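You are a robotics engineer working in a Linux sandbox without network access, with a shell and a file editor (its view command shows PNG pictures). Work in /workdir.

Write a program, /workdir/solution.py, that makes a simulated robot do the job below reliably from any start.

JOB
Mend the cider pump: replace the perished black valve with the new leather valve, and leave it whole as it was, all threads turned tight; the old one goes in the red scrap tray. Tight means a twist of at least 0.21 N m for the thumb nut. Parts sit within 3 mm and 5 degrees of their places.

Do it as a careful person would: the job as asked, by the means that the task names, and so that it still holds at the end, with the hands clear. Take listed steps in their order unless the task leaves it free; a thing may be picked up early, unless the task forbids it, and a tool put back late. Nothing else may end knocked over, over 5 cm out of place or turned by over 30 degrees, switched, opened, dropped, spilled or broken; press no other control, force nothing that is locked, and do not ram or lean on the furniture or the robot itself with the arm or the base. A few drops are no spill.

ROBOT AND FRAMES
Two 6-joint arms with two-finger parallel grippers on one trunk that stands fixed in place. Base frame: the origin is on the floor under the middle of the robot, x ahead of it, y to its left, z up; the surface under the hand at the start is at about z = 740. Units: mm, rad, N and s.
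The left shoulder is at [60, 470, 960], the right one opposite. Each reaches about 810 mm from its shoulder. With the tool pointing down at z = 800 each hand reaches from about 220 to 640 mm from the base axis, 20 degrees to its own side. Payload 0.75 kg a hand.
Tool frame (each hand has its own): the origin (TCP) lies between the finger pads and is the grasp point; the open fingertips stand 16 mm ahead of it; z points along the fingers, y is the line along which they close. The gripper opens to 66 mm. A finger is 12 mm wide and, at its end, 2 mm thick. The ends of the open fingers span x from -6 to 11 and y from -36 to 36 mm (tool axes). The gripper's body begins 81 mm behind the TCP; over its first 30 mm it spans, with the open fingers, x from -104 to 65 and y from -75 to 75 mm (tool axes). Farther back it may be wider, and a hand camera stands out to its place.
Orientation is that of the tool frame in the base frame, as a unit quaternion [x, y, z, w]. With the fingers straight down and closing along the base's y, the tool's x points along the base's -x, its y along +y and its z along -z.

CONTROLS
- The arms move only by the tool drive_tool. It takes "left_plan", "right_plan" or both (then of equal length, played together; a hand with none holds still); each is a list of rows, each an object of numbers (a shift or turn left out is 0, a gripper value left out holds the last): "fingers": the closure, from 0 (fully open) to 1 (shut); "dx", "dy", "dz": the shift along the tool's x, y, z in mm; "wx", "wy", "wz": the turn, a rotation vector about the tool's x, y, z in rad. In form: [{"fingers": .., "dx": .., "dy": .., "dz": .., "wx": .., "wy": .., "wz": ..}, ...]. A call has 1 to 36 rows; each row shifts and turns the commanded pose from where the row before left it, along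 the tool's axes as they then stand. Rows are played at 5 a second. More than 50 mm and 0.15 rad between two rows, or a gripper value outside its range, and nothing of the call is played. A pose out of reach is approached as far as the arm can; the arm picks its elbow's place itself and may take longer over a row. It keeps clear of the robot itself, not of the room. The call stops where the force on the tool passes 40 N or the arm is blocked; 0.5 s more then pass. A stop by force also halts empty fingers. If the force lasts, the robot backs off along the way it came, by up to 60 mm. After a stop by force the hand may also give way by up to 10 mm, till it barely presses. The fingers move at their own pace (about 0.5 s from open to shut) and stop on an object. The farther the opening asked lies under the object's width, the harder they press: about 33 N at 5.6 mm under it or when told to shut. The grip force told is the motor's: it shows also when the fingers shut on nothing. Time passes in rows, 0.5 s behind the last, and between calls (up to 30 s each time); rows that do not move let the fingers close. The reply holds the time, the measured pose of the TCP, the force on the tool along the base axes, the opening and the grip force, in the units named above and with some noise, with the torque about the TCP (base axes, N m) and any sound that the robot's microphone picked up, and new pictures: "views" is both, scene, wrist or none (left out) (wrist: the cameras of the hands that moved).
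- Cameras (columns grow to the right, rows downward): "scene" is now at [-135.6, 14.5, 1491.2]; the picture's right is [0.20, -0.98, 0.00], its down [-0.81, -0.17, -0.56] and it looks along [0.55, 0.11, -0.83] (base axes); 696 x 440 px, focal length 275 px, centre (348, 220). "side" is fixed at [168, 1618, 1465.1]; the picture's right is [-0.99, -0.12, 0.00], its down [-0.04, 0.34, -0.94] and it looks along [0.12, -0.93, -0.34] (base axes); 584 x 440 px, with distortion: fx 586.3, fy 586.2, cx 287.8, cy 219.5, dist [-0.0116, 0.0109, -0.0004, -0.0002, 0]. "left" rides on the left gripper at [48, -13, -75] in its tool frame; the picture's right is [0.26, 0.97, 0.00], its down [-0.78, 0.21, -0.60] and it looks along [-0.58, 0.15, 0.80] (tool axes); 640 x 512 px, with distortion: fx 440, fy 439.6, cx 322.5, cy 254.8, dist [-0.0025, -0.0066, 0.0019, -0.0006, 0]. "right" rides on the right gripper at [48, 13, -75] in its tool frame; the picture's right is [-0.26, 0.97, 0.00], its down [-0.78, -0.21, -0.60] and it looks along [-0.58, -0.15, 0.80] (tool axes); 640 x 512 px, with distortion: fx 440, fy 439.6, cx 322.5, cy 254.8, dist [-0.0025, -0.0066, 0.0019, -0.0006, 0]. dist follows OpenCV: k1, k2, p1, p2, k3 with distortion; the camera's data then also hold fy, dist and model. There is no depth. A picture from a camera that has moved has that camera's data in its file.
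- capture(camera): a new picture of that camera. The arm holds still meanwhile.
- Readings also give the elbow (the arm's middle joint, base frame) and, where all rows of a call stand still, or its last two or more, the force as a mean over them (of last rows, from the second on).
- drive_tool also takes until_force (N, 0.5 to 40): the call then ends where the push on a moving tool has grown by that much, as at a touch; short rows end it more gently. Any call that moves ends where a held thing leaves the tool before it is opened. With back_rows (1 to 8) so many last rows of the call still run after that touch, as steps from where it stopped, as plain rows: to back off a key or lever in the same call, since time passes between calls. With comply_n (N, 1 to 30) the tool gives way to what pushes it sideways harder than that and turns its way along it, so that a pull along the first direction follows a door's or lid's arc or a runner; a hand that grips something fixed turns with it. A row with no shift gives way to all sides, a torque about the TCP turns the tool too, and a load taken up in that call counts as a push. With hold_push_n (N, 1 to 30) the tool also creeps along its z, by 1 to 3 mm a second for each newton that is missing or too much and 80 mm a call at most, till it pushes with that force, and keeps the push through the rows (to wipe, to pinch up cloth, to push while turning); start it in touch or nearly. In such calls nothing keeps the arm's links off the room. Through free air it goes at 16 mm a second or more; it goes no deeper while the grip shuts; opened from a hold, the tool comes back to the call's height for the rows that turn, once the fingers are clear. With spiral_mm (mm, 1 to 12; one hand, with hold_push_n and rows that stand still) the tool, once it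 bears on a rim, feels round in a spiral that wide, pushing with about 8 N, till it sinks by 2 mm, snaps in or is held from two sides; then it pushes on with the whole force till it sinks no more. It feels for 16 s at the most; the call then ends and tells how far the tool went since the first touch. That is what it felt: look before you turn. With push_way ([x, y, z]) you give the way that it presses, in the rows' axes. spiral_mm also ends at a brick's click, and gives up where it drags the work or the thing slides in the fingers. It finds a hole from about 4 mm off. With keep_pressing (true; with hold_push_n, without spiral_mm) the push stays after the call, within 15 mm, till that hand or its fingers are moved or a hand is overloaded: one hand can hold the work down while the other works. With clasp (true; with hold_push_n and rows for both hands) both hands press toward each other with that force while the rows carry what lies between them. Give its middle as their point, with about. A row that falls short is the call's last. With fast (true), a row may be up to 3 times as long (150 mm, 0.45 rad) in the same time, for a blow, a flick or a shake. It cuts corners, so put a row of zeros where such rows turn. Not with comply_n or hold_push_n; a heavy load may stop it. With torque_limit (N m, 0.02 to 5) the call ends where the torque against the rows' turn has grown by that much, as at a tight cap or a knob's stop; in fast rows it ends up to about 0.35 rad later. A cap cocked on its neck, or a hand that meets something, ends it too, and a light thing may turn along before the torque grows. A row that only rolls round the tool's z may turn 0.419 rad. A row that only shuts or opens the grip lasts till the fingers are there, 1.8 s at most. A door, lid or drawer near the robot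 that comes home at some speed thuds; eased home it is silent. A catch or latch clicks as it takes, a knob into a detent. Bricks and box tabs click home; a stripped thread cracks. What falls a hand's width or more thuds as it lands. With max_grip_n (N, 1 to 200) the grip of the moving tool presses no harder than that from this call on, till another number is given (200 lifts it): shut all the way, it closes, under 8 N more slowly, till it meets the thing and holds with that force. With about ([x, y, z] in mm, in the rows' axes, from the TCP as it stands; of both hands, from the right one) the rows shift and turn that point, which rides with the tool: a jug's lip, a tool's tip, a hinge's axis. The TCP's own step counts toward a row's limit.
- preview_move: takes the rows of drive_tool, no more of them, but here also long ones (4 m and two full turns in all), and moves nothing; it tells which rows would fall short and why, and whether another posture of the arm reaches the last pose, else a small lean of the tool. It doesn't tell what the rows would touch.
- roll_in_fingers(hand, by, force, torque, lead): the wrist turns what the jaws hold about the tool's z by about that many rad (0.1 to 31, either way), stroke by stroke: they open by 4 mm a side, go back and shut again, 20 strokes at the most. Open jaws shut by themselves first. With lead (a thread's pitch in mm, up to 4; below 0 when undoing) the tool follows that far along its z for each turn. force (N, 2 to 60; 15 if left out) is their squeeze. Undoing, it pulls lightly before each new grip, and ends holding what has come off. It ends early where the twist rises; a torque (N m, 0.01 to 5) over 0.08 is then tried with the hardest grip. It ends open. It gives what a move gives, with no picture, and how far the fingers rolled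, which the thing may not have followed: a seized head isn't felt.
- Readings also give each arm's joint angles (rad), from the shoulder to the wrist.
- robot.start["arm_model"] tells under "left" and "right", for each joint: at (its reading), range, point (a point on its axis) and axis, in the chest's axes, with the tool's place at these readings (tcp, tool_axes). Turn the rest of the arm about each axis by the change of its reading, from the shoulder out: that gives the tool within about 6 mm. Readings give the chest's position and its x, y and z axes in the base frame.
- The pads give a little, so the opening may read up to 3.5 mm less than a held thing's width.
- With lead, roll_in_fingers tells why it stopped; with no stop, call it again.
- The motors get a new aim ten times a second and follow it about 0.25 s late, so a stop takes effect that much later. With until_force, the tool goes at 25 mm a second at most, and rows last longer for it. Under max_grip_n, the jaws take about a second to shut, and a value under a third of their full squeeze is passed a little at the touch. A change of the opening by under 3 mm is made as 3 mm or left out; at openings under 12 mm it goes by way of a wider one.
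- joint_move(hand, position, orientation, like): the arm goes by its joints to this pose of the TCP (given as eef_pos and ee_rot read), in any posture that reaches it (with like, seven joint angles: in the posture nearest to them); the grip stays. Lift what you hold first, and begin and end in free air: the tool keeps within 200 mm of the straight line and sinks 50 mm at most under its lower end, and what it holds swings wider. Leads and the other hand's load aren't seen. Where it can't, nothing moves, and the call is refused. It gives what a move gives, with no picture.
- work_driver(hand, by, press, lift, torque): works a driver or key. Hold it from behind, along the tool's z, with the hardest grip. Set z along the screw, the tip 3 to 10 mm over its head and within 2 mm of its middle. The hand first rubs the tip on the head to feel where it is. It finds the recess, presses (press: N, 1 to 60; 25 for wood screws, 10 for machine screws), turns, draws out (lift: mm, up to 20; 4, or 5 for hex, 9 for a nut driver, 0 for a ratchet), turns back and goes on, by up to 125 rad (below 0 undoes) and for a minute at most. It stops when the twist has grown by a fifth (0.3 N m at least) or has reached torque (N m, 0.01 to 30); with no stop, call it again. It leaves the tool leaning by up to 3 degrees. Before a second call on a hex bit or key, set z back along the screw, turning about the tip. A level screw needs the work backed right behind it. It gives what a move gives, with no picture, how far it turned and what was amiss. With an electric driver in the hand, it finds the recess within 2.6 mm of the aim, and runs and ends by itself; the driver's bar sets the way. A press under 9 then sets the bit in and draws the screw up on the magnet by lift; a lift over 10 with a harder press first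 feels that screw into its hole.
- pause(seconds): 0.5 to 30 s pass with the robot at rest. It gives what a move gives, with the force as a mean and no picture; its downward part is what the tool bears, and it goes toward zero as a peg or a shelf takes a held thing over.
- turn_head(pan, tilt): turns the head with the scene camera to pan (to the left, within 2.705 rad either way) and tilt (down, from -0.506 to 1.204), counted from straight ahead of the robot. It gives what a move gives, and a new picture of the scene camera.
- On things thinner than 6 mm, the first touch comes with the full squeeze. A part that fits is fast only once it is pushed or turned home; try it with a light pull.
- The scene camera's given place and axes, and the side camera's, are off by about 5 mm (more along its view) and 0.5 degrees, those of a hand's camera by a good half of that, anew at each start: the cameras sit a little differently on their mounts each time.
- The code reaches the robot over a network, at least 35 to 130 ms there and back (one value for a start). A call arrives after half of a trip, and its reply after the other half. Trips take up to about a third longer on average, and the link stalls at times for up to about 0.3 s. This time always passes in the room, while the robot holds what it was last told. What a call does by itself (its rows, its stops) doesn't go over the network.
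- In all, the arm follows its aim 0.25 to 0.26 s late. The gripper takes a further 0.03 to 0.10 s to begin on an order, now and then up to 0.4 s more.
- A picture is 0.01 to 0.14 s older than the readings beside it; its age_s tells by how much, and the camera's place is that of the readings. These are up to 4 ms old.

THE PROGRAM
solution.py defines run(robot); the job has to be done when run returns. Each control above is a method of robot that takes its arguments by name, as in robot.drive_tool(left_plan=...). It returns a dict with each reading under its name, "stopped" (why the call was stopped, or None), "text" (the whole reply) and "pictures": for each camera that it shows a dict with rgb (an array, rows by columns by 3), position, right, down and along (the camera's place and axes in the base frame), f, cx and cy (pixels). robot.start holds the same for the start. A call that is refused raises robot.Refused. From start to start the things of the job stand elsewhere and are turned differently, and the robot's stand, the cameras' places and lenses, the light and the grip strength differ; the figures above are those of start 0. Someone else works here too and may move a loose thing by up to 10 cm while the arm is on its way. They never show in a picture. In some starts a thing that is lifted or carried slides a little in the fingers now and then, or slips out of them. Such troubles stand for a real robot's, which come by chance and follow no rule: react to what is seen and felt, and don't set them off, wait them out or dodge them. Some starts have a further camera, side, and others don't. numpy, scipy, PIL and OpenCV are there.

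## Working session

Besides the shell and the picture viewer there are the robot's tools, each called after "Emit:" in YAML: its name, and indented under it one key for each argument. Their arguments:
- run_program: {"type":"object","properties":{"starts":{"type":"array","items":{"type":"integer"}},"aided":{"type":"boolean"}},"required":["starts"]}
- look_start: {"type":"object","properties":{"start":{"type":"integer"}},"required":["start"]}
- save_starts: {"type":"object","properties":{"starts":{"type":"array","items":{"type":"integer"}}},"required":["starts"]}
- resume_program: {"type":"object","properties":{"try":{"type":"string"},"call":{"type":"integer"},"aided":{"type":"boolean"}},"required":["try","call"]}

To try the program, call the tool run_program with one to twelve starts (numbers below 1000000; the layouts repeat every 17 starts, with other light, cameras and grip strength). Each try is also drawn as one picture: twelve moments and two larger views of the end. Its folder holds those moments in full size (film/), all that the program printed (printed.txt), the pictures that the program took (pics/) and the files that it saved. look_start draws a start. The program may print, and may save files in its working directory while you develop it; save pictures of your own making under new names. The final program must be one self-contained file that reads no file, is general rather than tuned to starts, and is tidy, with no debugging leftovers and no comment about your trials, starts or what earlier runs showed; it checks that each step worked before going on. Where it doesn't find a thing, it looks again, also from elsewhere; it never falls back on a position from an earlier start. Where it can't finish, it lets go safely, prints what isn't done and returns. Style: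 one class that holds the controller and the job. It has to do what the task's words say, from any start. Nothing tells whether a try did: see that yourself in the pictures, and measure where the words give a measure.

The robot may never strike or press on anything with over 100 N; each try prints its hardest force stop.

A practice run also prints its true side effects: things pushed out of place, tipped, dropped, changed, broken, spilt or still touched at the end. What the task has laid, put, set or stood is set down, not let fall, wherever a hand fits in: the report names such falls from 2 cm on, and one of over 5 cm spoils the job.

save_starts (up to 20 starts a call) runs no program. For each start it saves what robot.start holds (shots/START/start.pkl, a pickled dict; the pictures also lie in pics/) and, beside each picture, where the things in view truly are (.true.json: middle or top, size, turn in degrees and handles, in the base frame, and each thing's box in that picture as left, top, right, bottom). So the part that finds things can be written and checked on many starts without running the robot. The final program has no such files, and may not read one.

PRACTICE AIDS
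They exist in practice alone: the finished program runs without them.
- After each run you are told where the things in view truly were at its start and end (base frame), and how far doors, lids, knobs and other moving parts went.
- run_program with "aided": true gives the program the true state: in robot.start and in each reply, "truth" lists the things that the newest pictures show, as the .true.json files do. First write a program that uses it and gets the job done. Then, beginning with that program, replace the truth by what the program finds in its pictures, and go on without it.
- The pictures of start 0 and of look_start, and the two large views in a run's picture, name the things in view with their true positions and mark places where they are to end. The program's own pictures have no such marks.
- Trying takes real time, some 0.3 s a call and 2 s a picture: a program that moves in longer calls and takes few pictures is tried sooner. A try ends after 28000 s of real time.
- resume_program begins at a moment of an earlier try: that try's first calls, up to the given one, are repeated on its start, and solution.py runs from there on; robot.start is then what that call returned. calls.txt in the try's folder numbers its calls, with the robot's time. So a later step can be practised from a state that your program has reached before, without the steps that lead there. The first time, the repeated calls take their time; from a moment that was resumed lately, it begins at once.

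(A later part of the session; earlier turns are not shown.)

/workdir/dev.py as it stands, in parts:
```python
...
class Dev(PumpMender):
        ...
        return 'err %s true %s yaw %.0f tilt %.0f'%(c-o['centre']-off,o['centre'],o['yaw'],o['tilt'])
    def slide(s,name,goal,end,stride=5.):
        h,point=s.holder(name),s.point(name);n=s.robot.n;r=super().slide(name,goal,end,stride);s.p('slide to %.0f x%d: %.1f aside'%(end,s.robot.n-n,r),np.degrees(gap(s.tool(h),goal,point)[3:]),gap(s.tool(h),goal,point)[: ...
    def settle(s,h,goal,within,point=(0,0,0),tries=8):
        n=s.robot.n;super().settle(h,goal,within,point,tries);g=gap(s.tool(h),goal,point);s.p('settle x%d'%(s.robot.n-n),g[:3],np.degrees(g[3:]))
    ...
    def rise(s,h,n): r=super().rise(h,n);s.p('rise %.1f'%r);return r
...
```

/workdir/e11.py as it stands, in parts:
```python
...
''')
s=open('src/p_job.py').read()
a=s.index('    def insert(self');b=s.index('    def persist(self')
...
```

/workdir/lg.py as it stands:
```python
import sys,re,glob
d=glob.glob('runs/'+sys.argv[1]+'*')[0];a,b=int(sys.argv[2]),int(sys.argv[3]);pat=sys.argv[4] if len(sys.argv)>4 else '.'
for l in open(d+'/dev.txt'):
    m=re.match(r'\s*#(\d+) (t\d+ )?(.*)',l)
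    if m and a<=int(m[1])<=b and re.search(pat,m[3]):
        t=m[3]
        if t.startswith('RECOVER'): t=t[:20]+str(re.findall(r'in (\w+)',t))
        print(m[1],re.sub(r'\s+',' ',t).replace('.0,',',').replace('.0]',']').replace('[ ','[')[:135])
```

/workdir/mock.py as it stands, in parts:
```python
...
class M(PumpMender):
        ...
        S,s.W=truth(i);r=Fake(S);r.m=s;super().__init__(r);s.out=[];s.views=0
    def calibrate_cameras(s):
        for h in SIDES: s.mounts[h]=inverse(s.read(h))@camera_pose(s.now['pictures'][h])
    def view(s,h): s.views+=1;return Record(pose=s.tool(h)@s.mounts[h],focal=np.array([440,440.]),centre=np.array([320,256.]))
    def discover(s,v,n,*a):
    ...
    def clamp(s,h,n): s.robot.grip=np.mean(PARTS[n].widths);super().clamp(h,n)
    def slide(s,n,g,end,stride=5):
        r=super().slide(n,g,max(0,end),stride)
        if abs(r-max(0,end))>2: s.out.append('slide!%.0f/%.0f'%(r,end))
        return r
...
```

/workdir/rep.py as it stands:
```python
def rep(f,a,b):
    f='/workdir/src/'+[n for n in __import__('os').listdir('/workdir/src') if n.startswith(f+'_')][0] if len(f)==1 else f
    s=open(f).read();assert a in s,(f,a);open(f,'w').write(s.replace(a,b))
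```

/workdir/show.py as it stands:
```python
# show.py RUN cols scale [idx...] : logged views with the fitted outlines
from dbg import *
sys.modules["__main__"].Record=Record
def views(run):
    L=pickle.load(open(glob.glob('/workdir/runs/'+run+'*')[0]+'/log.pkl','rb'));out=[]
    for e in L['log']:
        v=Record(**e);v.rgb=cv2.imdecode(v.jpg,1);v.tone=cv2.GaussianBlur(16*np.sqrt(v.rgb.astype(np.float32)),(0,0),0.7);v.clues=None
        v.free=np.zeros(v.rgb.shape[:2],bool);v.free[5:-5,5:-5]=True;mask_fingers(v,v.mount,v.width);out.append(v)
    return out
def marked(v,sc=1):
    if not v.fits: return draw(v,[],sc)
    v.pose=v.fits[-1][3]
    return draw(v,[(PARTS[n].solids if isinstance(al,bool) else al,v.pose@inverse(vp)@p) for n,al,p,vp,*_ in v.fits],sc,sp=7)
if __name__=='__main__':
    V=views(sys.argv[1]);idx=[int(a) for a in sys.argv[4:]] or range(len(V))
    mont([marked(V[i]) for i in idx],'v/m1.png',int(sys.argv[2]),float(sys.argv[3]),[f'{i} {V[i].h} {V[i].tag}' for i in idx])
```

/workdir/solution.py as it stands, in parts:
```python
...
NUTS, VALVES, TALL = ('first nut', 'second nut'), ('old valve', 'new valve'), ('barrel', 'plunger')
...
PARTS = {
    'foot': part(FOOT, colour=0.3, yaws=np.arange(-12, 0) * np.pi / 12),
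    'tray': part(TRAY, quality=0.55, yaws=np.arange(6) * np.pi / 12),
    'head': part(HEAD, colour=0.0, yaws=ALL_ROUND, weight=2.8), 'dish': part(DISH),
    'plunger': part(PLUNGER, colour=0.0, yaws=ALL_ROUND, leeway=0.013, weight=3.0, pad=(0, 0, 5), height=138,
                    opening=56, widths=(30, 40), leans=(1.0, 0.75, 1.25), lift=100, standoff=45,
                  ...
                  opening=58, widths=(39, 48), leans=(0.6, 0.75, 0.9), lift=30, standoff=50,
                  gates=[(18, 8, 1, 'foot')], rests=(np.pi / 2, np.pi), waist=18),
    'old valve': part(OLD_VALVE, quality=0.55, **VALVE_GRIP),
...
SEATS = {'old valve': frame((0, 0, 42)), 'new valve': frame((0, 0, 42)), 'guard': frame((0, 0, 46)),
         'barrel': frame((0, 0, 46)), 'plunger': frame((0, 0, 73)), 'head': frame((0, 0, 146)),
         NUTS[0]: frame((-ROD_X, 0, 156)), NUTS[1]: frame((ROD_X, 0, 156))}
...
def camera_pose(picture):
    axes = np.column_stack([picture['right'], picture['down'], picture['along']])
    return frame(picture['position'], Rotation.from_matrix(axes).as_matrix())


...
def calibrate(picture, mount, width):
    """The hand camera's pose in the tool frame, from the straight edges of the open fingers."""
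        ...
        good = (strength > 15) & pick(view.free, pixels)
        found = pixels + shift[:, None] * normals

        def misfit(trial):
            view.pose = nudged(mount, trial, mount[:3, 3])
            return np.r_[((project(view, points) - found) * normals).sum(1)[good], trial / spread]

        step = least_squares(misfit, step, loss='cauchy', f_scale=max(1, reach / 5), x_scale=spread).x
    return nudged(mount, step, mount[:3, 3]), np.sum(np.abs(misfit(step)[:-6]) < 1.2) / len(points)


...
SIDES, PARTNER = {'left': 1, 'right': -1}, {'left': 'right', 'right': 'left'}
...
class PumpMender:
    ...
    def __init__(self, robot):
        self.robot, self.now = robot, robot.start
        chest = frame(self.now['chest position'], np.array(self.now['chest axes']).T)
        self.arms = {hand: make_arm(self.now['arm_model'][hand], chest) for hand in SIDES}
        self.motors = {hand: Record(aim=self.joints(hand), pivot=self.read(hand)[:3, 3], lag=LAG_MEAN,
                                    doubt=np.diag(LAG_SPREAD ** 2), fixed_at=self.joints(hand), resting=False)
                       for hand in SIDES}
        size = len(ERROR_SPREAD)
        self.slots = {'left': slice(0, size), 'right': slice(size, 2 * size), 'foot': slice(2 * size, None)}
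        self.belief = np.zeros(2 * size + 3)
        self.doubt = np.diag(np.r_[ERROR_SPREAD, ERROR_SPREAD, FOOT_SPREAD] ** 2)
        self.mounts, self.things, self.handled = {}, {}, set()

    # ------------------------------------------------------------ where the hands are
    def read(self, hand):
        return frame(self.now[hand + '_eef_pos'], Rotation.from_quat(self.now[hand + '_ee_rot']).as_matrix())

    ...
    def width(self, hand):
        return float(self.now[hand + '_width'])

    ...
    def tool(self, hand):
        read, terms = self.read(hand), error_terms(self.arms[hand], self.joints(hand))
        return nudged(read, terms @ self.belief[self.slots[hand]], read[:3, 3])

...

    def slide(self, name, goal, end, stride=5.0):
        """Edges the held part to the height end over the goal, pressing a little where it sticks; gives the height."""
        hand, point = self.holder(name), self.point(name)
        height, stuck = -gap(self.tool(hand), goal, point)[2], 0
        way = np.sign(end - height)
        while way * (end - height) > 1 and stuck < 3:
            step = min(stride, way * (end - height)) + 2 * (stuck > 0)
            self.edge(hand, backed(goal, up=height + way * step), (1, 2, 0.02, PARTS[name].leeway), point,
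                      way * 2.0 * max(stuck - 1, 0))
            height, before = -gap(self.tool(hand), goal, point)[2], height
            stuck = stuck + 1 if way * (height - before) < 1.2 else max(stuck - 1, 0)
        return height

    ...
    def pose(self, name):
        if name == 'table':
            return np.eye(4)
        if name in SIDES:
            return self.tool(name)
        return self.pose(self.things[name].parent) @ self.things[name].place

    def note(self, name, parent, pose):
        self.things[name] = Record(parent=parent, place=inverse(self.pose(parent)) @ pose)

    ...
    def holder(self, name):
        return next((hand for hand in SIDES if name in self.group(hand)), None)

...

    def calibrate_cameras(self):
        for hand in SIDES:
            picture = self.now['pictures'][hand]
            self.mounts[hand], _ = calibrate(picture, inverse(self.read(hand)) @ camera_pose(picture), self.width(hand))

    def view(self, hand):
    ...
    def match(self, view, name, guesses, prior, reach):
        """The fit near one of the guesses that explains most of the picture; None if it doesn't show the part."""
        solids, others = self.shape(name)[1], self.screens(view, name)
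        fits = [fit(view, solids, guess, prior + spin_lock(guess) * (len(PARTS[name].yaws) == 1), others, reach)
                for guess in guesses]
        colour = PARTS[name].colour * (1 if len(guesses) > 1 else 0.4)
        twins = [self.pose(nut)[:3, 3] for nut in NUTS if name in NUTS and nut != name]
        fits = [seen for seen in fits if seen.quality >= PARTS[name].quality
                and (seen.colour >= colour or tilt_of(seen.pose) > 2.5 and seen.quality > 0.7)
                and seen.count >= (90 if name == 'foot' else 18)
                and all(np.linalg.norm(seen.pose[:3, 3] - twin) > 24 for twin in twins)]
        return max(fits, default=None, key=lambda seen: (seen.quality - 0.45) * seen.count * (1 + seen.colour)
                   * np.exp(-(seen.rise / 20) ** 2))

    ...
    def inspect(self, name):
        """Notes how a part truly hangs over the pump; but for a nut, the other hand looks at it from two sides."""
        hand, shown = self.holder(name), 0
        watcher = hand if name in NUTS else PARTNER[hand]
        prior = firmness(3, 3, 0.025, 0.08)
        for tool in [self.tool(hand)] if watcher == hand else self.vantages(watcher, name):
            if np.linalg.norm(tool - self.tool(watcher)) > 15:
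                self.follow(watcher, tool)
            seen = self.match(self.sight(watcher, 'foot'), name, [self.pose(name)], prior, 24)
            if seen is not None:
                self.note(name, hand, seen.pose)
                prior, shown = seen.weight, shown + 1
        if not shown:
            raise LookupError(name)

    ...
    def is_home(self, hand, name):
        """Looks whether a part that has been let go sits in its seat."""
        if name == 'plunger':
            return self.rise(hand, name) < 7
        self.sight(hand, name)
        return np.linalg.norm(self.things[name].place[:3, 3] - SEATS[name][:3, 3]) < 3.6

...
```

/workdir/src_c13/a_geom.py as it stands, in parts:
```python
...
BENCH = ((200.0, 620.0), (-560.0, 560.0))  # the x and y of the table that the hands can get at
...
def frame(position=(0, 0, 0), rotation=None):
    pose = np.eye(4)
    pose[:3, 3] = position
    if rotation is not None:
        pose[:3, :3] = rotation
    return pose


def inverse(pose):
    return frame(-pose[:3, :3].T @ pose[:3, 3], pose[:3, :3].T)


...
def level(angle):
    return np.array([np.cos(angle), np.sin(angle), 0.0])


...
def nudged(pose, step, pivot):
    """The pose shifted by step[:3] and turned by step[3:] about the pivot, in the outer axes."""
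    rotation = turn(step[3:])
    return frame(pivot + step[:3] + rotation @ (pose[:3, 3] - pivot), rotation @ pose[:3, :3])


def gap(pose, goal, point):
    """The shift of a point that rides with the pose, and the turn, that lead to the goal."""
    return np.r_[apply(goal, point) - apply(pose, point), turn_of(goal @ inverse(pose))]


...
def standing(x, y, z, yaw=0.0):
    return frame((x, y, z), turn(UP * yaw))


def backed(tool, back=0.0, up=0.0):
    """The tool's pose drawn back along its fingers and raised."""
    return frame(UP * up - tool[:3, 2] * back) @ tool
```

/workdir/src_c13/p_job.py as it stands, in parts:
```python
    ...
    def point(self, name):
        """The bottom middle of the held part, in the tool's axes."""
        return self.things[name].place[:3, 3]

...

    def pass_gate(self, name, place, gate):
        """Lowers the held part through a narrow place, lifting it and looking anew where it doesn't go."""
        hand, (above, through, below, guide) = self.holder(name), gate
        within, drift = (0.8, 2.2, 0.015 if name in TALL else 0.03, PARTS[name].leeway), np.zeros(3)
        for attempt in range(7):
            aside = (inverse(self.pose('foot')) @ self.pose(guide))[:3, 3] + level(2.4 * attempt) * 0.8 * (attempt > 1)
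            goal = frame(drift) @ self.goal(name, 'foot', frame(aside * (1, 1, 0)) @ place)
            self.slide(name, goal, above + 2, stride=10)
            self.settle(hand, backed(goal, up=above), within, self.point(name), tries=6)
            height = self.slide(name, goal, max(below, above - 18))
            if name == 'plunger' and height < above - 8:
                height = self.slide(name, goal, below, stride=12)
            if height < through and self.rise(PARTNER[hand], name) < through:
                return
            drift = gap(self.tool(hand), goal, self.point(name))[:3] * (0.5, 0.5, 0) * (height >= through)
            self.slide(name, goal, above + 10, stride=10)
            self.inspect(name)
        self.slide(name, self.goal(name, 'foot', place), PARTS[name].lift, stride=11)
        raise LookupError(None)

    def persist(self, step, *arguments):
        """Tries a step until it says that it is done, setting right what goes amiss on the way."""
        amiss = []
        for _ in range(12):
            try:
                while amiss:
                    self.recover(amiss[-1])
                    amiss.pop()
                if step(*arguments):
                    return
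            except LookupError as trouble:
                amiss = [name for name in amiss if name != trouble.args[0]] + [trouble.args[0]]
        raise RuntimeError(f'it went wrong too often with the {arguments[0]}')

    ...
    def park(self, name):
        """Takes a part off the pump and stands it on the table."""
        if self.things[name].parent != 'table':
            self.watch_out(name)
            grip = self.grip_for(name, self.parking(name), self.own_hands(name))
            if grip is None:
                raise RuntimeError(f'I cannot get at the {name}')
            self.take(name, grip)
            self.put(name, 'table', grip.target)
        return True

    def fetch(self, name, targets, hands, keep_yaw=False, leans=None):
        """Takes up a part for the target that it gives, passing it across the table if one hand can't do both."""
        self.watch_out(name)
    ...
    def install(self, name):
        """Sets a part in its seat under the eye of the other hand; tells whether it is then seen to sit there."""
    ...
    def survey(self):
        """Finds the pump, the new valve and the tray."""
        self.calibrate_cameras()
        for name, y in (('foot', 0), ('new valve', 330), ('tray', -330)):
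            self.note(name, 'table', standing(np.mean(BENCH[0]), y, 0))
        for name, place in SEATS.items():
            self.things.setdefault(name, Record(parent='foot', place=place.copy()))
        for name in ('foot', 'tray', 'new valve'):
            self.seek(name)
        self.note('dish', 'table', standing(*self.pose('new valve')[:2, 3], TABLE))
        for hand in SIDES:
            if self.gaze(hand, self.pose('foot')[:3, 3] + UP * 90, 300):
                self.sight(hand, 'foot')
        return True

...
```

```bash
cd /workdir; ls runs | tail -14; for r in runs/044_start*; do echo $r $(grep -c "gate" $r/dev.txt) $(grep -c "slide" $r/dev.txt); done; awk '/STEP 9 /,/STEP 10 /' runs/044_start210/dev.txt | grep -E "gate|slide|settle|rise|RECOVER|barrel" | cut -c1-170 | head -90
```

```text
043_start116
043_start118
044_start200
044_start201
044_start202
044_start203
044_start204
044_start205
044_start206
044_start207
044_start208
044_start209
044_start210
044_start211
runs/044_start200 5 31
runs/044_start201 5 39
runs/044_start202 5 33
runs/044_start203 5 33
runs/044_start204 0 0
runs/044_start205 5 31
runs/044_start206 5 31
runs/044_start207 5 42
runs/044_start208 5 35
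runs/044_start209 5 34
runs/044_start210 10 110
runs/044_start211 5 31
  #514 t809 === STEP 9 barrel
  #521 t827 v78 barrel ok q0.95 c0.84 n139 d [ 0.2  0.  -0.3] tilt 0.1 
  #521 t827 take barrel left lean 1.15 merit 0.85 to [404.  70. 786.]
  #525 t842 v79 barrel ok q0.96 c0.88 n87 d [ 0.8 -0.8  0.9] tilt 0.2 
  #526 t844 settle x0 [-0.3 -1.1  0.5] [-0.1 -0.5 -0.3]
  #527 t844 v80 barrel ok q0.96 c0.86 n99 d [-0.2  0.2  0.3] tilt 0.3 
  #529 t847 settle x1 [-0.6  0.6 -0.3] [-0.   0.1 -0.6]
  #531 t849 clamp left barrel 55.2 33.4
  #534 t852 slide to 22 x3: 22.0 aside [-0.1  0.   0.2] [-1.3  1.4] F [1.0, -1.0, -5.7]
  #535 t852 v81 barrel ok q0.91 c0.81 n96 d [ 0.1 -0.6  0.2] tilt 0.3 
  #539 t860 v82 barrel ok q0.93 c0.73 n96 d [-0.   0.1 -0. ] tilt 0.2 
  #541 t865 v83 barrel ok q0.89 c0.85 n173 d [ 1.6  0.  -1.7] tilt 2.3 
  #543 t869 v84 barrel BAD q0.31 c0.89 n187 d [-0.8 -1.   0.6] tilt 1.8 
  #543 t869 gate barrel (32, 23, 14, 'guard')
  #544 t870 slide to 34 x1: 34.1 aside [0.8 0.1 1. ] [1.3 1.3] F [-0.5, 2.4, -4.4]
  #550 t876 settle x6 [0.8 0.1 0.6] [0.4 0.1 1.1]
  #553 t879 slide to 14 x3: 13.7 aside [ 0.1 -0.7  1.2] [ 1.4 -0.5] F [-4.8, 2.6, -1.9]
  #554 t879 v85 barrel ok q0.83 c0.82 n182 d [-0.1 -1.7  2.7] tilt 2.1 
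  #554 t879 rise 17.3
  #554 t879 gate barrel (11, 3.5, -2, 'foot')
  #554 t879 slide to 13 x0: 13.7 aside [ 0.1 -0.7  1.2] [1.5 0.4] F [-4.8, 2.6, -1.9]
  #556 t882 settle x2 [0.1 0.3 1.8] [-0.1  0.1  1.6]
  #560 t885 slide to -2 x4: 5.8 aside [ 1.6 -0.9  1.4] [-1.3  2. ] F [-3.0, 3.6, 4.8]
  #563 t888 slide to 21 x3: 20.8 aside [ 1.1 -0.1  3.2] [0.8 1. ] F [-1.6, 0.3, -5.6]
  #565 t890 v86 barrel ok q0.80 c0.82 n196 d [ 0.  -3.3  3.8] tilt 1.4 
  #567 t894 v87 barrel BAD q0.56 c0.78 n187 d [-0.8  1.4 -0.7] tilt 1.7 
  #571 t899 slide to 13 x4: 10.9 aside [-0.8 -0.3  2. ] [-0.5  0.4] F [-3.8, 3.0, -1.8]
  #577 t905 settle x6 [-0.9  0.6 -0.4] [-1.  -0.2  2.1]
  #581 t908 slide to -2 x4: 8.0 aside [ 0.3 -0.6  3.3] [-1.9  5.1] F [-2.5, 0.2, 3.5]
  #584 t911 slide to 21 x3: 20.7 aside [-0.6 -0.2  6.1] [0.9 0.6] F [-1.4, 0.0, -7.2]
  #586 t914 v88 barrel ok q0.89 c0.82 n166 d [-0.7  4.3 -4.2] tilt 2.0 
  #588 t919 v89 barrel BAD q0.51 c0.84 n184 d [-1.1 -0.9  0.8] tilt 1.4 
  #589 t920 slide to 13 x1: 13.8 aside [-0.1 -0.6  7.2] [-0.4 -0.2] F [-4.4, 2.6, -2.4]
  #590 t921 settle x1 [-0.3 -0.  -0.8] [-0.3 -0.1  7.9]
  #595 t926 slide to -2 x5: 5.4 aside [ 0.7 -0.5  7.9] [-1.8  3.9] F [-4.9, 3.4, 6.1]
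  #597 t928 slide to 21 x2: 20.4 aside [-0.4 -0.2  8.9] [0.3 1.6] F [1.9, -2.3, -11.2]
  #598 t928 v90 barrel ok q0.78 c0.82 n188 d [-1.2  1.1  2.2] tilt 2.5 
  #600 t933 v91 barrel ok q0.66 c0.80 n188 d [-0.1  0.   0.1] tilt 2.7 
  #601 t934 slide to 13 x1: 13.9 aside [-0.9 -0.2  7.4] [-0.  -0.4] F [-4.6, 3.7, -2.6]
  #607 t940 settle x6 [ 0.   0.6 -0.8] [-1.1 -0.1  8. ]
  #611 t944 slide to -2 x4: 6.3 aside [0.5 1.  9.7] [-1.4  6.1] F [-3.4, 1.4, 4.2]
  #613 t946 slide to 21 x2: 20.1 aside [-0.   0.2 10.1] [-0.4  1.4] F [2.5, -2.3, -10.9]
  #615 t949 v92 barrel ok q0.78 c0.81 n169 d [-0.1  5.8 -2. ] tilt 3.7 
  #617 t954 v93 barrel BAD q0.49 c0.84 n184 d [-1.  -0.9  0.7] tilt 3.6 
  #618 t955 slide to 13 x1: 14.0 aside [-1.7 -0.4 12.6] [-0.5  1.3] F [-2.6, 0.4, -2.1]
  #624 t961 settle x6 [-0.7  1.1 -0.2] [-0.4  0.2 13.6]
  #628 t965 slide to -2 x4: 5.0 aside [ 0.4 -1.  12.8] [-1.2  4.9] F [3.6, -2.0, 1.2]
  #631 t968 slide to 21 x3: 21.5 aside [ 0.1  0.3 15.2] [-0.2  0.8] F [-2.2, 2.0, -5.0]
  #632 t968 v94 barrel ok q0.71 c0.80 n192 d [-0.   1.9  4.4] tilt 4.0 
  #634 t973 v95 barrel BAD q0.45 c0.76 n180 d [-0.7  1.4 -0.5] tilt 4.1 
  #636 t975 slide to 13 x2: 12.1 aside [-1.5 -0.7 14.2] [ 1.  -0.7] F [-5.8, 4.0, -2.0]
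  #642 t981 settle x6 [0.1 0.9 1. ] [-0.5  0.5 15.1]
  #645 t984 slide to -2 x3: 8.1 aside [ 0.  -1.3 14.5] [-0.5  5.2] F [-0.1, -1.1, 2.1]
  #647 t986 slide to 21 x2: 20.8 aside [ 0.6  0.3 14.8] [0.2 0.2] F [-2.6, 0.8, -5.8]
  #649 t989 v96 barrel ok q0.85 c0.80 n159 d [-0.4  6.2 -3.4] tilt 3.2 
  #652 t995 v97 barrel ok q0.75 c0.74 n184 d [-1.3 -0.6  0.9] tilt 2.3 
  #653 t997 slide to 13 x1: 13.5 aside [-1.1 -0.6 14.6] [ 0.6 -1.1] F [-4.8, 1.9, -1.2]
  #659 t1003 settle x6 [-0.8  0.9 -0.6] [-0.5 -0.3 14.3]
  #663 t1007 slide to -2 x4: 5.5 aside [ 0.8  1.  15.3] [-0.   6.3] F [-3.4, 0.6, 6.6]
  #665 t1009 slide to 21 x2: 20.1 aside [ 0.2 -0.1 16.2] [0.2 0.9] F [3.6, -1.6, -11.4]
  #666 t1009 v98 barrel ok q0.77 c0.67 n190 d [1.2 0.  1.6] tilt 1.7 
  #669 t1015 v99 barrel BAD q0.44 c0.78 n170 d [-0.1  2.3 -1. ] tilt 2.1 
  #673 t1020 slide to 42 x4: 42.2 aside [-0.2 -0.2 16.4] [0.9 0.7] F [1.7, -0.7, -10.7]
  #673 t1020 RECOVER None ['n.py", line 2087, in pass_gate', 'n.py", line 1706, in pass_gate']
  #678 t1038 v100 barrel ok q0.97 c0.61 n110 d [ 0.7  4.7 -0.9] tilt 2.0 
  #679 t1040 settle x0 [ 0.9 -0.5 -0.5] [-0.  -0.1  0. ]
  #684 t1045 slide to -14 x5: 0.5 aside [ 1.  -0.2 -1.9] [-1.2  3.3] F [-5.0, 6.7, 9.2]
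  #684 t1045 release barrel tilt 0.00
  #688 t1048 v101 barrel ok q0.99 c0.75 n107 d [0.3 2.8 0.4] tilt 0.2 
  #693 t1062 v103 barrel ok q0.86 c0.85 n139 d [ 0.3  0.  -2.2] tilt 0.2 
  #693 t1062 take barrel left lean 0.90 merit 1.04 to [404.   70.7 786. ]
  #697 t1074 v104 barrel BAD q0.36 c0.36 n228 d [-6.2 22.1 12.6] tilt 2.5 
  #697 t1074 v104 barrel BAD q0.56 c0.63 n159 d [-26.5  10.3   9.6] tilt 3.2 
  #697 t1074 RECOVER barrel ['on.py", line 1594, in approach', 'ution.py", line 1238, in sight']
  #701 t1084 v105 barrel BAD q0.16 c0.03 n148 d [15.8 -0.1 13.6] tilt 0.5 
  #701 t1084 v105 barrel BAD q0.53 c0.73 n146 d [-57.3 -48.  -12.3] tilt 3.3 
  #703 t1087 v106 barrel ok q0.68 c0.56 n112 d [220.6 -85.4 729.8] tilt 0.8 
  #703 t1087 discover barrel 420 True tilt 0.00
  #705 t1107 v107 barrel ok q0.72 c0.56 n145 d [0.4 0.3 8.3] tilt 0.2 
  #711 t1120 v109 barrel ok q0.73 c0.57 n142 d [-0.3  0.4  0.2] tilt 0.4 
  #711 t1120 take barrel right lean 0.90 merit 1.04 to [285.   0. 740.]
  #714 t1131 v110 barrel ok q0.77 c0.86 n201 d [ 5.9 -1.6  2.2] tilt 2.1 
  #716 t1134 settle x1 [-0.7 -0.9 -1. ] [-0.3  0.2  0.2]
  #717 t1134 v111 barrel ok q0.73 c0.84 n222 d [-3.2  1.3  0.6] tilt 0.7 
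  #719 t1137 settle x1 [-0.2  0.8  0.3] [ 0.5  0.2 -0.4]
  #721 t1139 clamp right barrel 54.8 32.9
  #723 t1141 slide to 22 x2: 21.3 aside [ 0.8 -0.6  0.7] [1.9 1.1] F [0.7, 0.1, -9.8]
  #724 t1141 v112 barrel ok q0.90 c0.90 n229 d [ 0.7  1.4 -0.8] tilt 0.5 
  #726 t1145 v113 barrel ok q0.96 c0.85 n220 d [-1.6 -2.  -4. ] tilt 2.3 
  #727 t1146 settle x0 [-0.6 -1.2 -0.9] [ 0.1 -0.1  0. ]
```

```bash
cd /workdir; cat > e14.py <<'EOF'
from rep import rep
# 1 survey
rep('m',"""        self.mounts, self.things, self.handled = {}, {}, set()
""","""        self.mounts, self.things, self.handled = {hand: self.camera_mount(hand) for hand in SIDES}, {}, set()
        for name, y in (('foot', 0), ('new valve', 330), ('tray', -330)):  # where the search for each begins
            self.note(name, 'table', standing(np.mean(BENCH[0]), y, 0))
        for name, place in SEATS.items():
            self.things.setdefault(name, Record(parent='foot', place=place.copy()))
""")
rep('n',"""    def calibrate_cameras(self):
        for hand in SIDES:
            picture = self.now['pictures'][hand]
            self.mounts[hand], _ = calibrate(picture, inverse(self.read(hand)) @ camera_pose(picture), self.width(hand))
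""","""    def camera_mount(self, hand):
        picture = self.now['pictures'][hand]
        return calibrate(picture, inverse(self.read(hand)) @ camera_pose(picture), self.width(hand))
""")
rep('d',"return nudged(mount, step, mount[:3, 3]), np.sum(np.abs(misfit(step)[:-6]) < 1.2) / len(points)","return nudged(mount, step, mount[:3, 3])")
rep('p',"""        self.calibrate_cameras()
        for name, y in (('foot', 0), ('new valve', 330), ('tray', -330)):
            self.note(name, 'table', standing(np.mean(BENCH[0]), y, 0))
        for name, place in SEATS.items():
            self.things.setdefault(name, Record(parent='foot', place=place.copy()))
""","")
rep('/workdir/mock.py',"""    def calibrate_cameras(s):
        for h in SIDES: s.mounts[h]=inverse(s.read(h))@camera_pose(s.now['pictures'][h])
""","""    def camera_mount(s,h): return inverse(s.read(h))@camera_pose(s.now['pictures'][h])
""")
# 2, 3
rep('n',"prior, shown = seen.weight, shown + 1","prior, shown = seen.weight / 9, shown + 1")
rep('n',"colour = PARTS[name].colour * (1 if len(guesses) > 1 else 0.4)","colour = 0 if self.holder(name) else PARTS[name].colour * (1 if len(guesses) > 1 else 0.4)")
# 4
rep('m','''    def slide(self, name, goal, end, stride=5.0):
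        """Edges the held part to the height end over the goal, pressing a little where it sticks; gives the height."""
''','''    def slide(self, name, goal, end, stride=5.0, stray=np.inf):
        """Edges the held part to the height end over the goal, unless it strays that far aside; gives the height.

        Where the part sticks, the hand presses or pulls a little."""
''')
rep('m','''            height, before = -gap(self.tool(hand), goal, point)[2], height
            stuck = stuck + 1 if way * (height - before) < 1.2 else max(stuck - 1, 0)
''','''            off = gap(self.tool(hand), goal, point)
            height, before = -off[2], height
            stuck = stuck + 1 if way * (height - before) < 1.2 else max(stuck - 1, 0)
            if np.hypot(*off[:2]) > stray:
                break
''')
s=open('src/p_job.py').read()
a=s.index("    def pass_gate(");b=s.index("    def persist(")
s=s[:a]+'''    def ease_in(self, name, place, above, inside):
        """Feels the held part down from one height over its place to another; tells whether it got there."""
        hand, height = self.holder(name), above
        within = (0.8, 2.2, 0.015 if name in TALL else 0.03, PARTS[name].leeway)
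        self.slide(name, self.goal(name, 'foot', place), above + 2, stride=10)
        for attempt in range(5):
            goal = self.goal(name, 'foot', frame(level(2.4 * attempt) * 0.8 * (attempt > 1)) @ place)
            self.settle(hand, backed(goal, up=min(above, height + 2)), within, self.point(name), tries=6)
            height = self.slide(name, goal, inside - 2, stray=1.6)
            if height < inside:
                return True
        return False

    def pass_gate(self, name, place, gate):
        """Lowers the held part through a narrow place, lifting it and looking anew where it doesn't go."""
        watcher, (above, through, below, guide) = PARTNER[self.holder(name)], gate
        inside = max(through, above - 10)
        for _ in range(5):
            over = frame((inverse(self.pose('foot')) @ self.pose(guide))[:3, 3] * (1, 1, 0)) @ place
            if self.ease_in(name, over, above, inside):
                height = self.slide(name, self.goal(name, 'foot', over), below, stride=max(5, (inside - below) / 5))
                if height < through and self.rise(watcher, name) < through:
                    return
            self.slide(name, self.goal(name, 'foot', over), above + 10, stride=10)
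            self.inspect(name)
            if guide != 'foot' and not self.is_home(watcher, guide):
                break
        self.slide(name, self.goal(name, 'foot', place), PARTS[name].lift, stride=11)
        raise LookupError(None)

'''+s[b:]
open('src/p_job.py','w').write(s)
rep('p',"""            return True
        foot, keep_yaw = self.pose('foot'), len""","""            return True
        if name == 'barrel' and self.things[name].parent == 'table' and not self.install('guard'):
            return False
        foot, keep_yaw = self.pose('foot'), len""")
rep('c',"gates=[(18, 8, 1, 'foot')]","gates=[(18, 8, -0.5, 'foot')]")
rep('/workdir/dev.py',"def slide(s,name,goal,end,stride=5.):","def slide(s,name,goal,end,stride=5.,stray=np.inf):")
rep('/workdir/dev.py',"r=super().slide(name,goal,end,stride);","r=super().slide(name,goal,end,stride,stray);")
rep('/workdir/mock.py',"def slide(s,n,g,end,stride=5):","def slide(s,n,g,end,stride=5,stray=np.inf):")
rep('/workdir/mock.py',"super().slide(n,g,max(0,end),stride)","super().slide(n,g,max(0,end),stride,stray)")
EOF
python3 e14.py; grep -n "calibrate" *.py | grep -v solution.py | cut -c1-120; cat src/e_arm.py src/a_geom.py
```

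```text
e14.py:10:rep('n',"""    def calibrate_cameras(self):
e14.py:13:            self.mounts[hand], _ = calibrate(picture, inverse(self.read(hand)) @ camera_pose(picture), self.wi
e14.py:16:        return calibrate(picture, inverse(self.read(hand)) @ camera_pose(picture), self.width(hand))
e14.py:19:rep('p',"""        self.calibrate_cameras()
e14.py:25:rep('/workdir/mock.py',"""    def calibrate_cameras(s):
exp_base.py:21:        s.calibrate_cameras()
t14.py:8:        p=S['pictures'][h];R=readpose(S,h);m,_=calibrate(p,inverse(R)@camera_pose(p),65.9);v=make_view(p,R@m);m
t17.py:6:        p=S['pictures'][h];R=readpose(S,h);m,cq=calibrate(p,inverse(R)@camera_pose(p),65.9);v=make_view(p,R@m);
t19.py:3:    m=M(i);m.calibrate_cameras()
t5.py:7:        c,q=calibrate(s['pictures'][h],m,s[h+'_width'])
t5.py:12:    m=inverse(readpose(log[4],h))@camera_pose(log[4]['pictures'][h]);c,q=calibrate(log[4]['pictures'][h],m,65.9
t5.py:14:        print(calibrate(r['pictures'][h],m,r[h+'_width'])[0][:3,3]-c[:3,3])
t63.py:12:        m,q=calibrate(J,M,65.9);out.append((round(q,2),d[5:],h,np.round(m[:3,3]-M[:3,3],1)))

# ---------------------------------------------------------------- the arms

DOWN = np.diag([-1.0, 1.0, -1.0])
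MOVING = [0, 1, 3, 4, 5, 6]


def aimed(way, lean):
    """The tool's axes when it leans from straight down toward the heading way, the jaws closing level."""
    return turn(UP * way) @ turn((0, -lean, 0)) @ DOWN


def make_arm(model, chest):
    """The six moving joints of an arm, as they stand at the model's readings, in the base frame."""
    points = apply(chest, np.array(model['point'])[MOVING])
    return Record(at=np.array(model['at'])[MOVING], limits=np.array(model['range'])[MOVING], points=points,
                  axes=unit(np.array(model['axis'])[MOVING] @ chest[:3, :3].T), shoulder=points[1],
                  tool=chest @ frame(model['tcp'], Rotation.from_matrix(np.array(model['tool_axes']).T).as_matrix()))


def forward(arm, joints):
    """The tool's pose, the joints' points, and how the TCP shifts and the tool turns with each joint."""
    total, points, axes = np.eye(4), [], []
    turns = Rotation.from_rotvec(arm.axes * (joints - arm.at)[:, None]).as_matrix()
    for point, axis, rotation in zip(arm.points, arm.axes, turns):
        points.append(apply(total, point))
        axes.append(total[:3, :3] @ axis)
        total = total @ frame(point - rotation @ point, rotation)
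    tool = total @ arm.tool
    return tool, np.array(points), np.hstack([np.cross(axes, tool[:3, 3] - points), axes]).T


def angle_about(axis, a, b):
    return np.arctan2(axis @ np.cross(a, b), a @ b - (a @ axis) * (b @ axis))


def solve(arm, pose):
    """The joints for a pose, elbow up and wrist bent forward; None if it is out of reach."""
    shoulder, elbow, wrist = arm.points[1], arm.points[2], arm.points[4]
    goal = apply(pose @ inverse(arm.tool), wrist) - shoulder
    upper, fore = elbow - shoulder, wrist - elbow
    cosine = (goal @ goal - upper @ upper - fore @ fore) / (2 * np.linalg.norm(upper) * np.linalg.norm(fore))
    if abs(cosine) >= 1:
        return None
    change = np.zeros(6)
    change[2] = np.arccos(cosine) - angle_about(arm.axes[2], upper, fore)
    change[0] = angle_about(arm.axes[0], wrist - shoulder, goal)
    change[1] = angle_about(arm.axes[1], upper + turn(arm.axes[2] * change[2]) @ fore,
                            turn(-arm.axes[0] * change[0]) @ goal)
    rest = (turn(arm.axes[0] * change[0]) @ turn(arm.axes[1] * (change[1] + change[2]))).T
    rest = rest @ pose[:3, :3] @ arm.tool[:3, :3].T
    along, pointing = unit(fore), arm.tool[:3, 2]
    change[4] = np.arccos(np.clip(along @ rest @ pointing, -1, 1)) - angle_about(arm.axes[4], along, pointing)
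    change[3] = angle_about(arm.axes[3], pointing, rest @ pointing)
    rest = (turn(arm.axes[3] * change[3]) @ turn(arm.axes[4] * change[4])).T @ rest
    change[5] = angle_about(arm.axes[5], arm.tool[:3, 0], rest @ arm.tool[:3, 0])
    return wrap(arm.at + change)


def ease(arm, joints):
    """How far (rad) the joints are from their stops, a straight elbow and a straight wrist."""
    if joints is None:
        return -1.0
    return min(np.min(joints - arm.limits[:, 0]), np.min(arm.limits[:, 1] - joints),
               joints[2] - 0.27, joints[4] - 0.2)


# The tool truly lies off its reading by offsets of the joints, of the arm's stand and of the tool's flange.
ERROR_SPREAD = np.r_[[0.007] * 3, [0.035] * 3, [0.003] * 12, [5.0] * 3, [0.01] * 3, [1.5] * 3, [0.006] * 3]
ERROR_REST = np.r_[[0.7] * 3, [0.004] * 3]


def carried(offset):
    """How a small shift and turn of a body at one point shows at another point, offset from it."""
    link = np.eye(6)
    link[:3, 3:] = np.cross(np.eye(3), offset).T
    return link


def error_terms(arm, joints):
    tool, _, slopes = forward(arm, joints)
    return np.hstack([slopes, slopes * np.sin(joints), slopes * np.cos(joints),
                      carried(tool[:3, 3] - arm.shoulder), np.kron(np.eye(2), tool[:3, :3])])


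# A joint trails its aim by a sag, plus its play in the way that it goes, plus a jerk of chance (rad).
# The terms of that lag are, in sixes: an offset of the commanded pose; and for each joint a passing offset,
# its sag per N m of the arm's weight and of a load, its least play, and its further play per N m.
LAG_MEAN = np.ravel([[0] * 6, [0] * 6, (0, 3.2, 1.5, 7, 2, 0), (0, 3, 3.9, 15.4, 9.2, 0), (2.7, 3, 1, 4, 4, 2.5),
                     (0, 1.8, 1.7, 0, 0, 0)]) / 1000
LAG_SPREAD = np.ravel([(4000, 4000, 7000, 14, 14, 10), [2.5] * 6, (0, 0.8, 1, 4, 4, 0), (0, 0.7, 1, 3.3, 2.3, 0),
                       (0.7, 2, 1.5, 1, 1, 0.8), (0, 0.4, 0.5, 0, 0, 0)]) / 1000
JERK = np.array([0.002, 0.003, 0.003, 0.0025, 0.003, 0.003])
JOINT_SETS = np.array([[number >> joint & 1 for joint in range(6)] for number in range(1, 64)], bool)


def torques(arm, joints, pull):
    """What each joint bears of the arm's own weight, and of an upward pull of the hand with that force."""
    tool, points, slopes = forward(arm, joints)
    elbow, wrist, hand, tip = (np.cross(slopes[3:].T, spot - points)[:, 2] / 1000
                               for spot in (points[2], points[4], apply(tool, UP * -110), tool[:3, 3]))
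    return 6.9 * elbow * (np.arange(6) < 2) + 2.9 * wrist + 8.8 * hand, pull * tip


def reserve(arm, joints, pull):
    """How much more torque (N m) the shoulder could give while the hand pulls upward with that force."""
    weight, load = torques(arm, joints, pull)
    return 10.3 - abs(weight[1] + 0.77 * load[1])


def lag_terms(arm, joints, pivot, pull):
    """How the sag and the play of each joint depend on the terms, while the hand pulls upward with that force."""
    tool, _, slopes = forward(arm, joints)
    weight, load = torques(arm, joints, pull)
    offset = np.linalg.solve(slopes, carried(tool[:3, 3] - pivot))
    return (np.hstack([offset, np.eye(6), np.diag(weight), np.diag(load), np.zeros((6, 12))]),
            np.hstack([np.zeros((6, 24)), np.eye(6), np.diag(np.abs(weight + 0.66 * load))]))


def forget(motors, first, kept):
    """Keeps only a share of what is known about six terms of the lag."""
    keep = np.ones(len(LAG_MEAN))
    keep[first:first + 6] = kept
    motors.lag = LAG_MEAN + keep * (motors.lag - LAG_MEAN)
    motors.doubt = motors.doubt * np.outer(keep, keep) + np.diag((1 - keep ** 2) * LAG_SPREAD ** 2)


def between(poses, step, angle):
    """The poses with so many more between them that no piece is longer than the step and the angle."""
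    dense = poses[:1]
    for a, b in zip(poses, poses[1:]):
        shift, twist = b[:3, 3] - a[:3, 3], turn_of(inverse(a) @ b)
        count = int(max(1, np.ceil(np.linalg.norm(shift) / step), np.ceil(np.linalg.norm(twist) / angle)))
        dense += [frame(a[:3, 3] + shift * share, a[:3, :3] @ turn(twist * share))
                  for share in np.arange(1, count + 1) / count]
    return dense


def paced(arm, path, pace):
    """The joint path cut into rows of about pace mm, shorter at both ends."""
    tools = [forward(arm, joints)[0] for joints in path]
    lengths = [max(np.linalg.norm(b[:3, 3] - a[:3, 3]), min(300, 9 * pace) * np.linalg.norm(turn_of(inverse(a) @ b)))
               for a, b in zip(tools, tools[1:])]
    along = np.cumsum([0] + lengths) + np.arange(len(path)) * 1e-6
    rows = np.arange(int(along[-1] / pace + 2.5))
    marks = np.cumsum(np.minimum(np.minimum(rows + 1, len(rows) - rows), 2.5))
    return np.column_stack([np.interp(marks / marks[-1] * along[-1], along, column) for column in np.array(path).T])


def rows_through(poses):
    steps = [inverse(a) @ b for a, b in zip(poses, poses[1:])]
    return [dict(zip(('dx', 'dy', 'dz', 'wx', 'wy', 'wz'), map(float, np.r_[step[:3, 3], turn_of(step)])))
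            for step in steps]


def best_step(slopes, error):
    """The joint step that best takes out the error, sparing joints since each one that moves also jerks."""
    best = (np.inf, None)
    for chosen in JOINT_SETS:
        step = np.zeros(6)
        part = slopes[:, chosen]
        step[chosen] = np.linalg.solve(part.T @ part + np.eye(chosen.sum()) / 0.05 ** 2, part.T @ error)
        cost = np.sum((slopes @ step - error) ** 2) + np.sum((part * JERK[chosen]) ** 2)
        if cost < best[0]:
            best = (cost, step)
    return best[1]
from contextlib import suppress
from functools import partial
from itertools import compress, product, takewhile
from types import SimpleNamespace as Record

import cv2
import numpy as np
from scipy.optimize import least_squares
from scipy.spatial.transform import Rotation

# ---------------------------------------------------------------- geometry

TABLE = 740.0
BENCH = ((200.0, 620.0), (-560.0, 560.0))  # the x and y of the table that the hands can get at
UP = np.array([0.0, 0.0, 1.0])


def turn(vector):
    return Rotation.from_rotvec(np.array(vector, float)).as_matrix()


def turn_of(matrix):
    return Rotation.from_matrix(matrix[:3, :3]).as_rotvec()


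def frame(position=(0, 0, 0), rotation=None):
    pose = np.eye(4)
    pose[:3, 3] = position
    if rotation is not None:
        pose[:3, :3] = rotation
    return pose


def inverse(pose):
    return frame(-pose[:3, :3].T @ pose[:3, 3], pose[:3, :3].T)


def apply(pose, points):
    return np.asarray(points, float) @ pose[:3, :3].T + pose[:3, 3]


def unit(vector):
    vector = np.asarray(vector, float)
    return vector / (np.linalg.norm(vector, axis=-1, keepdims=True) + 1e-12)


def wrap(angle):
    return (angle + np.pi) % (2 * np.pi) - np.pi


def heading(vector):
    return float(np.arctan2(vector[1], vector[0]))


def level(angle):
    return np.array([np.cos(angle), np.sin(angle), 0.0])


def aligning(a, b):
    """The least rotation that takes direction a to direction b."""
    axis = np.cross(unit(a), unit(b))
    return turn(unit(axis) * np.arctan2(np.linalg.norm(axis), unit(a) @ unit(b)))


def nudged(pose, step, pivot):
    """The pose shifted by step[:3] and turned by step[3:] about the pivot, in the outer axes."""
    rotation = turn(step[3:])
    return frame(pivot + step[:3] + rotation @ (pose[:3, 3] - pivot), rotation @ pose[:3, :3])


def gap(pose, goal, point):
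    """The shift of a point that rides with the pose, and the turn, that lead to the goal."""
    return np.r_[apply(goal, point) - apply(pose, point), turn_of(goal @ inverse(pose))]


def tilt_of(pose):
    return float(np.arccos(np.clip(pose[2, 2], -1, 1)))


def leaned(pose, tilt, height):
    """The pose swung about the point at a height on its axis till that has the tilt."""
    axis = UP * np.cos(tilt) + level(heading(pose[:3, 2])) * np.sin(tilt)
    return nudged(pose, np.r_[0, 0, 0, turn_of(aligning(pose[:3, 2], axis))], apply(pose, UP * height))


def standing(x, y, z, yaw=0.0):
    return frame((x, y, z), turn(UP * yaw))


def backed(tool, back=0.0, up=0.0):
    """The tool's pose drawn back along its fingers and raised."""
    return frame(UP * up - tool[:3, 2] * back) @ tool
```

```bash
cd /workdir; cat t72.py; python3 lg.py 044_start207 1005 1045 | cut -c1-170; python3 t72.py 044_start207 1010 1040 | cut -c1-200
```

```text
from show import *
L=pickle.load(open(glob.glob('runs/'+sys.argv[1]+'*')[0]+'/log.pkl','rb'))
a,b=int(sys.argv[2]),int(sys.argv[3]);first=None
for c in L['calls']:
    if a<=c['n']<=b:
        if first is None: first=c;print('tool axes y',c['tool'][:3,1],'z',c['tool'][:3,2])
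        if c['h']==first['h']: print(c['n'],'tcp',c['tool'][:3,3]-first['tool'][:3,3],'in tool',(inverse(first['tool'])@c['tool'])[:3,3],'w',c['w'],'F',c['F'],'rows',c['rows'])
1013 v130 foot ok q0.76 c0.86 n446 d [1.2 -1. -1.4] tilt 0.1 
1013 v130 second nut ok q0.92 c0.81 n137 d [-0.5 0.2 -0.1] tilt 0.0 
1016 settle x2 [-0.8 0.1 1. ] [0.2 -0. 0.1]
1018 clamp right second nut 26.2 33.1
1019 STOP stopped in row 3 (right hand): the torque grew by the amount asked; the commanded pose is now the measured one
1021 v131 foot ok q0.79 c0.79 n192 d [1. -1.2 -0.6] tilt 0.3 
1021 v131 second nut ok q0.92 c0.78 n140 d [0.1 -0.4 -0.5] tilt 0.0 
1030 settle x8 [-7.9 -0.6 -14.9] [-2. 1.7 0.3]
1039 settle x8 [-1.1 -5.4 -14.3] [-0.4 2.3 -0.2]
1039 RECOVER second nut [['recentre', 'centre']
1043 went right [277.3 -95.7 1025.3] off [-4. 1.8 -8.4] 5s
1044 v132 foot ok q0.81 c0.75 n894 d [0.1 0.5 1.9] tilt 0.4 
1045 went right [331.9 -135.8 1066.2] off [-0.8 0.8 -7.3] 2s
tool axes y [0.52 0.85 0.01] z [ 0.02  0.   -1.  ]
1010 tcp [0. 0. 0.] in tool [0. 0. 0.] w 26.9 F [3.2 3.8 5.1] rows 6
1011 tcp [-0.01  0.83 -0.17] in tool [0.44 0.7  0.17] w 26.9 F [-3.1 -4.2  0.4] rows 3
1012 tcp [ 0.52  1.44 -0.19] in tool [0.31 1.5  0.2 ] w 37.9 F [-1.7 -2.  -2.1] rows 1
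1014 tcp [ 1.55  2.42 -2.13] in tool [-0.04  2.86  2.16] w 37.9 F [ 0.1 -0.5  2.2] rows 11
1015 tcp [-0.37 -0.45 -4.73] in tool [ 0.14 -0.62  4.72] w 37.9 F [ 1.5  0.  -2.1] rows 2
1016 tcp [ 0.14  0.83 -4.77] in tool [0.37 0.74 4.77] w 37.9 F [ 0.5  0.5 -1.2] rows 2
1017 tcp [ 0.14  0.93 -4.57] in tool [0.42 0.83 4.57] w 37.9 F [ 0.2 -0.1 -1.4] rows 1
1018 tcp [-0.37 -0.16 -4.54] in tool [ 0.29 -0.37  4.53] w 26.2 F [-3.8 -3.7 -0.3] rows 1
1019 tcp [-2.69  2.74 -4.53] in tool [3.78 0.91 4.49] w 25.2 F [-4.1 -1.6 -0.2] rows 3
1020 tcp [-1.51  1.71 -4.83] in tool [2.24 0.64 4.81] w 38.2 F [-4.  -3.8 -1.9] rows 1
1022 tcp [ 4.01 -0.25  8.6 ] in tool [-3.67  1.95 -8.54] w 38.2 F [ 1.2  1.8 -2.6] rows 5
1023 tcp [ 6.83  1.63 10.99] in tool [ -5.13   5.04 -10.89] w 38.6 F [-5.3 -7.   8. ] rows 2
1024 tcp [ 7.74  2.42 11.2 ] in tool [ -5.49   6.19 -11.08] w 38.9 F [ 3.2  1.  10.3] rows 2
1025 tcp [ 7.82  1.91 10.98] in tool [ -5.83   5.8  -10.86] w 37.9 F [-1.3 -4.2 10.7] rows 2
1026 tcp [ 7.73  1.69 11.47] in tool [ -5.87   5.55 -11.35] w 37.9 F [ 8.2  4.  13.5] rows 2
1027 tcp [ 7.62  1.41 11.13] in tool [ -5.92   5.26 -11.02] w 37.2 F [ 2.5 -1.1 16.1] rows 2
1028 tcp [ 8.02  1.82 10.89] in tool [ -6.04   5.82 -10.76] w 37.2 F [ 4.  -0.6 16.1] rows 2
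1029 tcp [ 7.43  1.48 11.43] in tool [ -5.72   5.23 -11.32] w 37.2 F [11.6  6.5 16.8] rows 2
1030 tcp [ 7.32  1.39 11.18] in tool [ -5.67   5.1  -11.07] w 36.5 F [ 6.8  2.2 17.5] rows 2
1031 tcp [ 7.43  1.6  11.3 ] in tool [ -5.65   5.33 -11.19] w 37.4 F [1.9 0.6 4.4] rows 1
1032 tcp [ 0.79  6.44 10.81] in tool [  2.54   6.01 -10.79] w 36.7 F [ 3.5  1.  17.1] rows 2
1033 tcp [ 0.5   6.46 11.11] in tool [  2.79   5.87 -11.1 ] w 37.2 F [ 8.7  6.3 19.5] rows 2
1034 tcp [ 0.41  6.72 10.7 ] in tool [  3.01   6.05 -10.68] w 37.0 F [ 0.6 -1.4 19.4] rows 2
1035 tcp [ 0.6   6.76 10.69] in tool [  2.87   6.18 -10.67] w 37.2 F [ 0.7 -0.1 20.7] rows 2
1036 tcp [ 0.21  6.03 11.05] in tool [  2.82   5.35 -11.04] w 36.7 F [ 9.4  9.  20.5] rows 2
1037 tcp [ 0.2   6.04 10.8 ] in tool [  2.83   5.36 -10.79] w 36.7 F [ 3.7  2.1 21.3] rows 2
1038 tcp [ 0.4   6.06 10.65] in tool [  2.68   5.48 -10.63] w 36.7 F [ 1.8  2.2 24. ] rows 2
1039 tcp [ 0.41  6.43 10.62] in tool [  2.86   5.79 -10.61] w 36.7 F [-0.5 -0.5 21.6] rows 2
1040 tcp [-5.99  3.54 32.29] in tool [  6.55   0.19 -32.38] w 38.2 F [ 0.1  0.6 -3.8] rows 5
```

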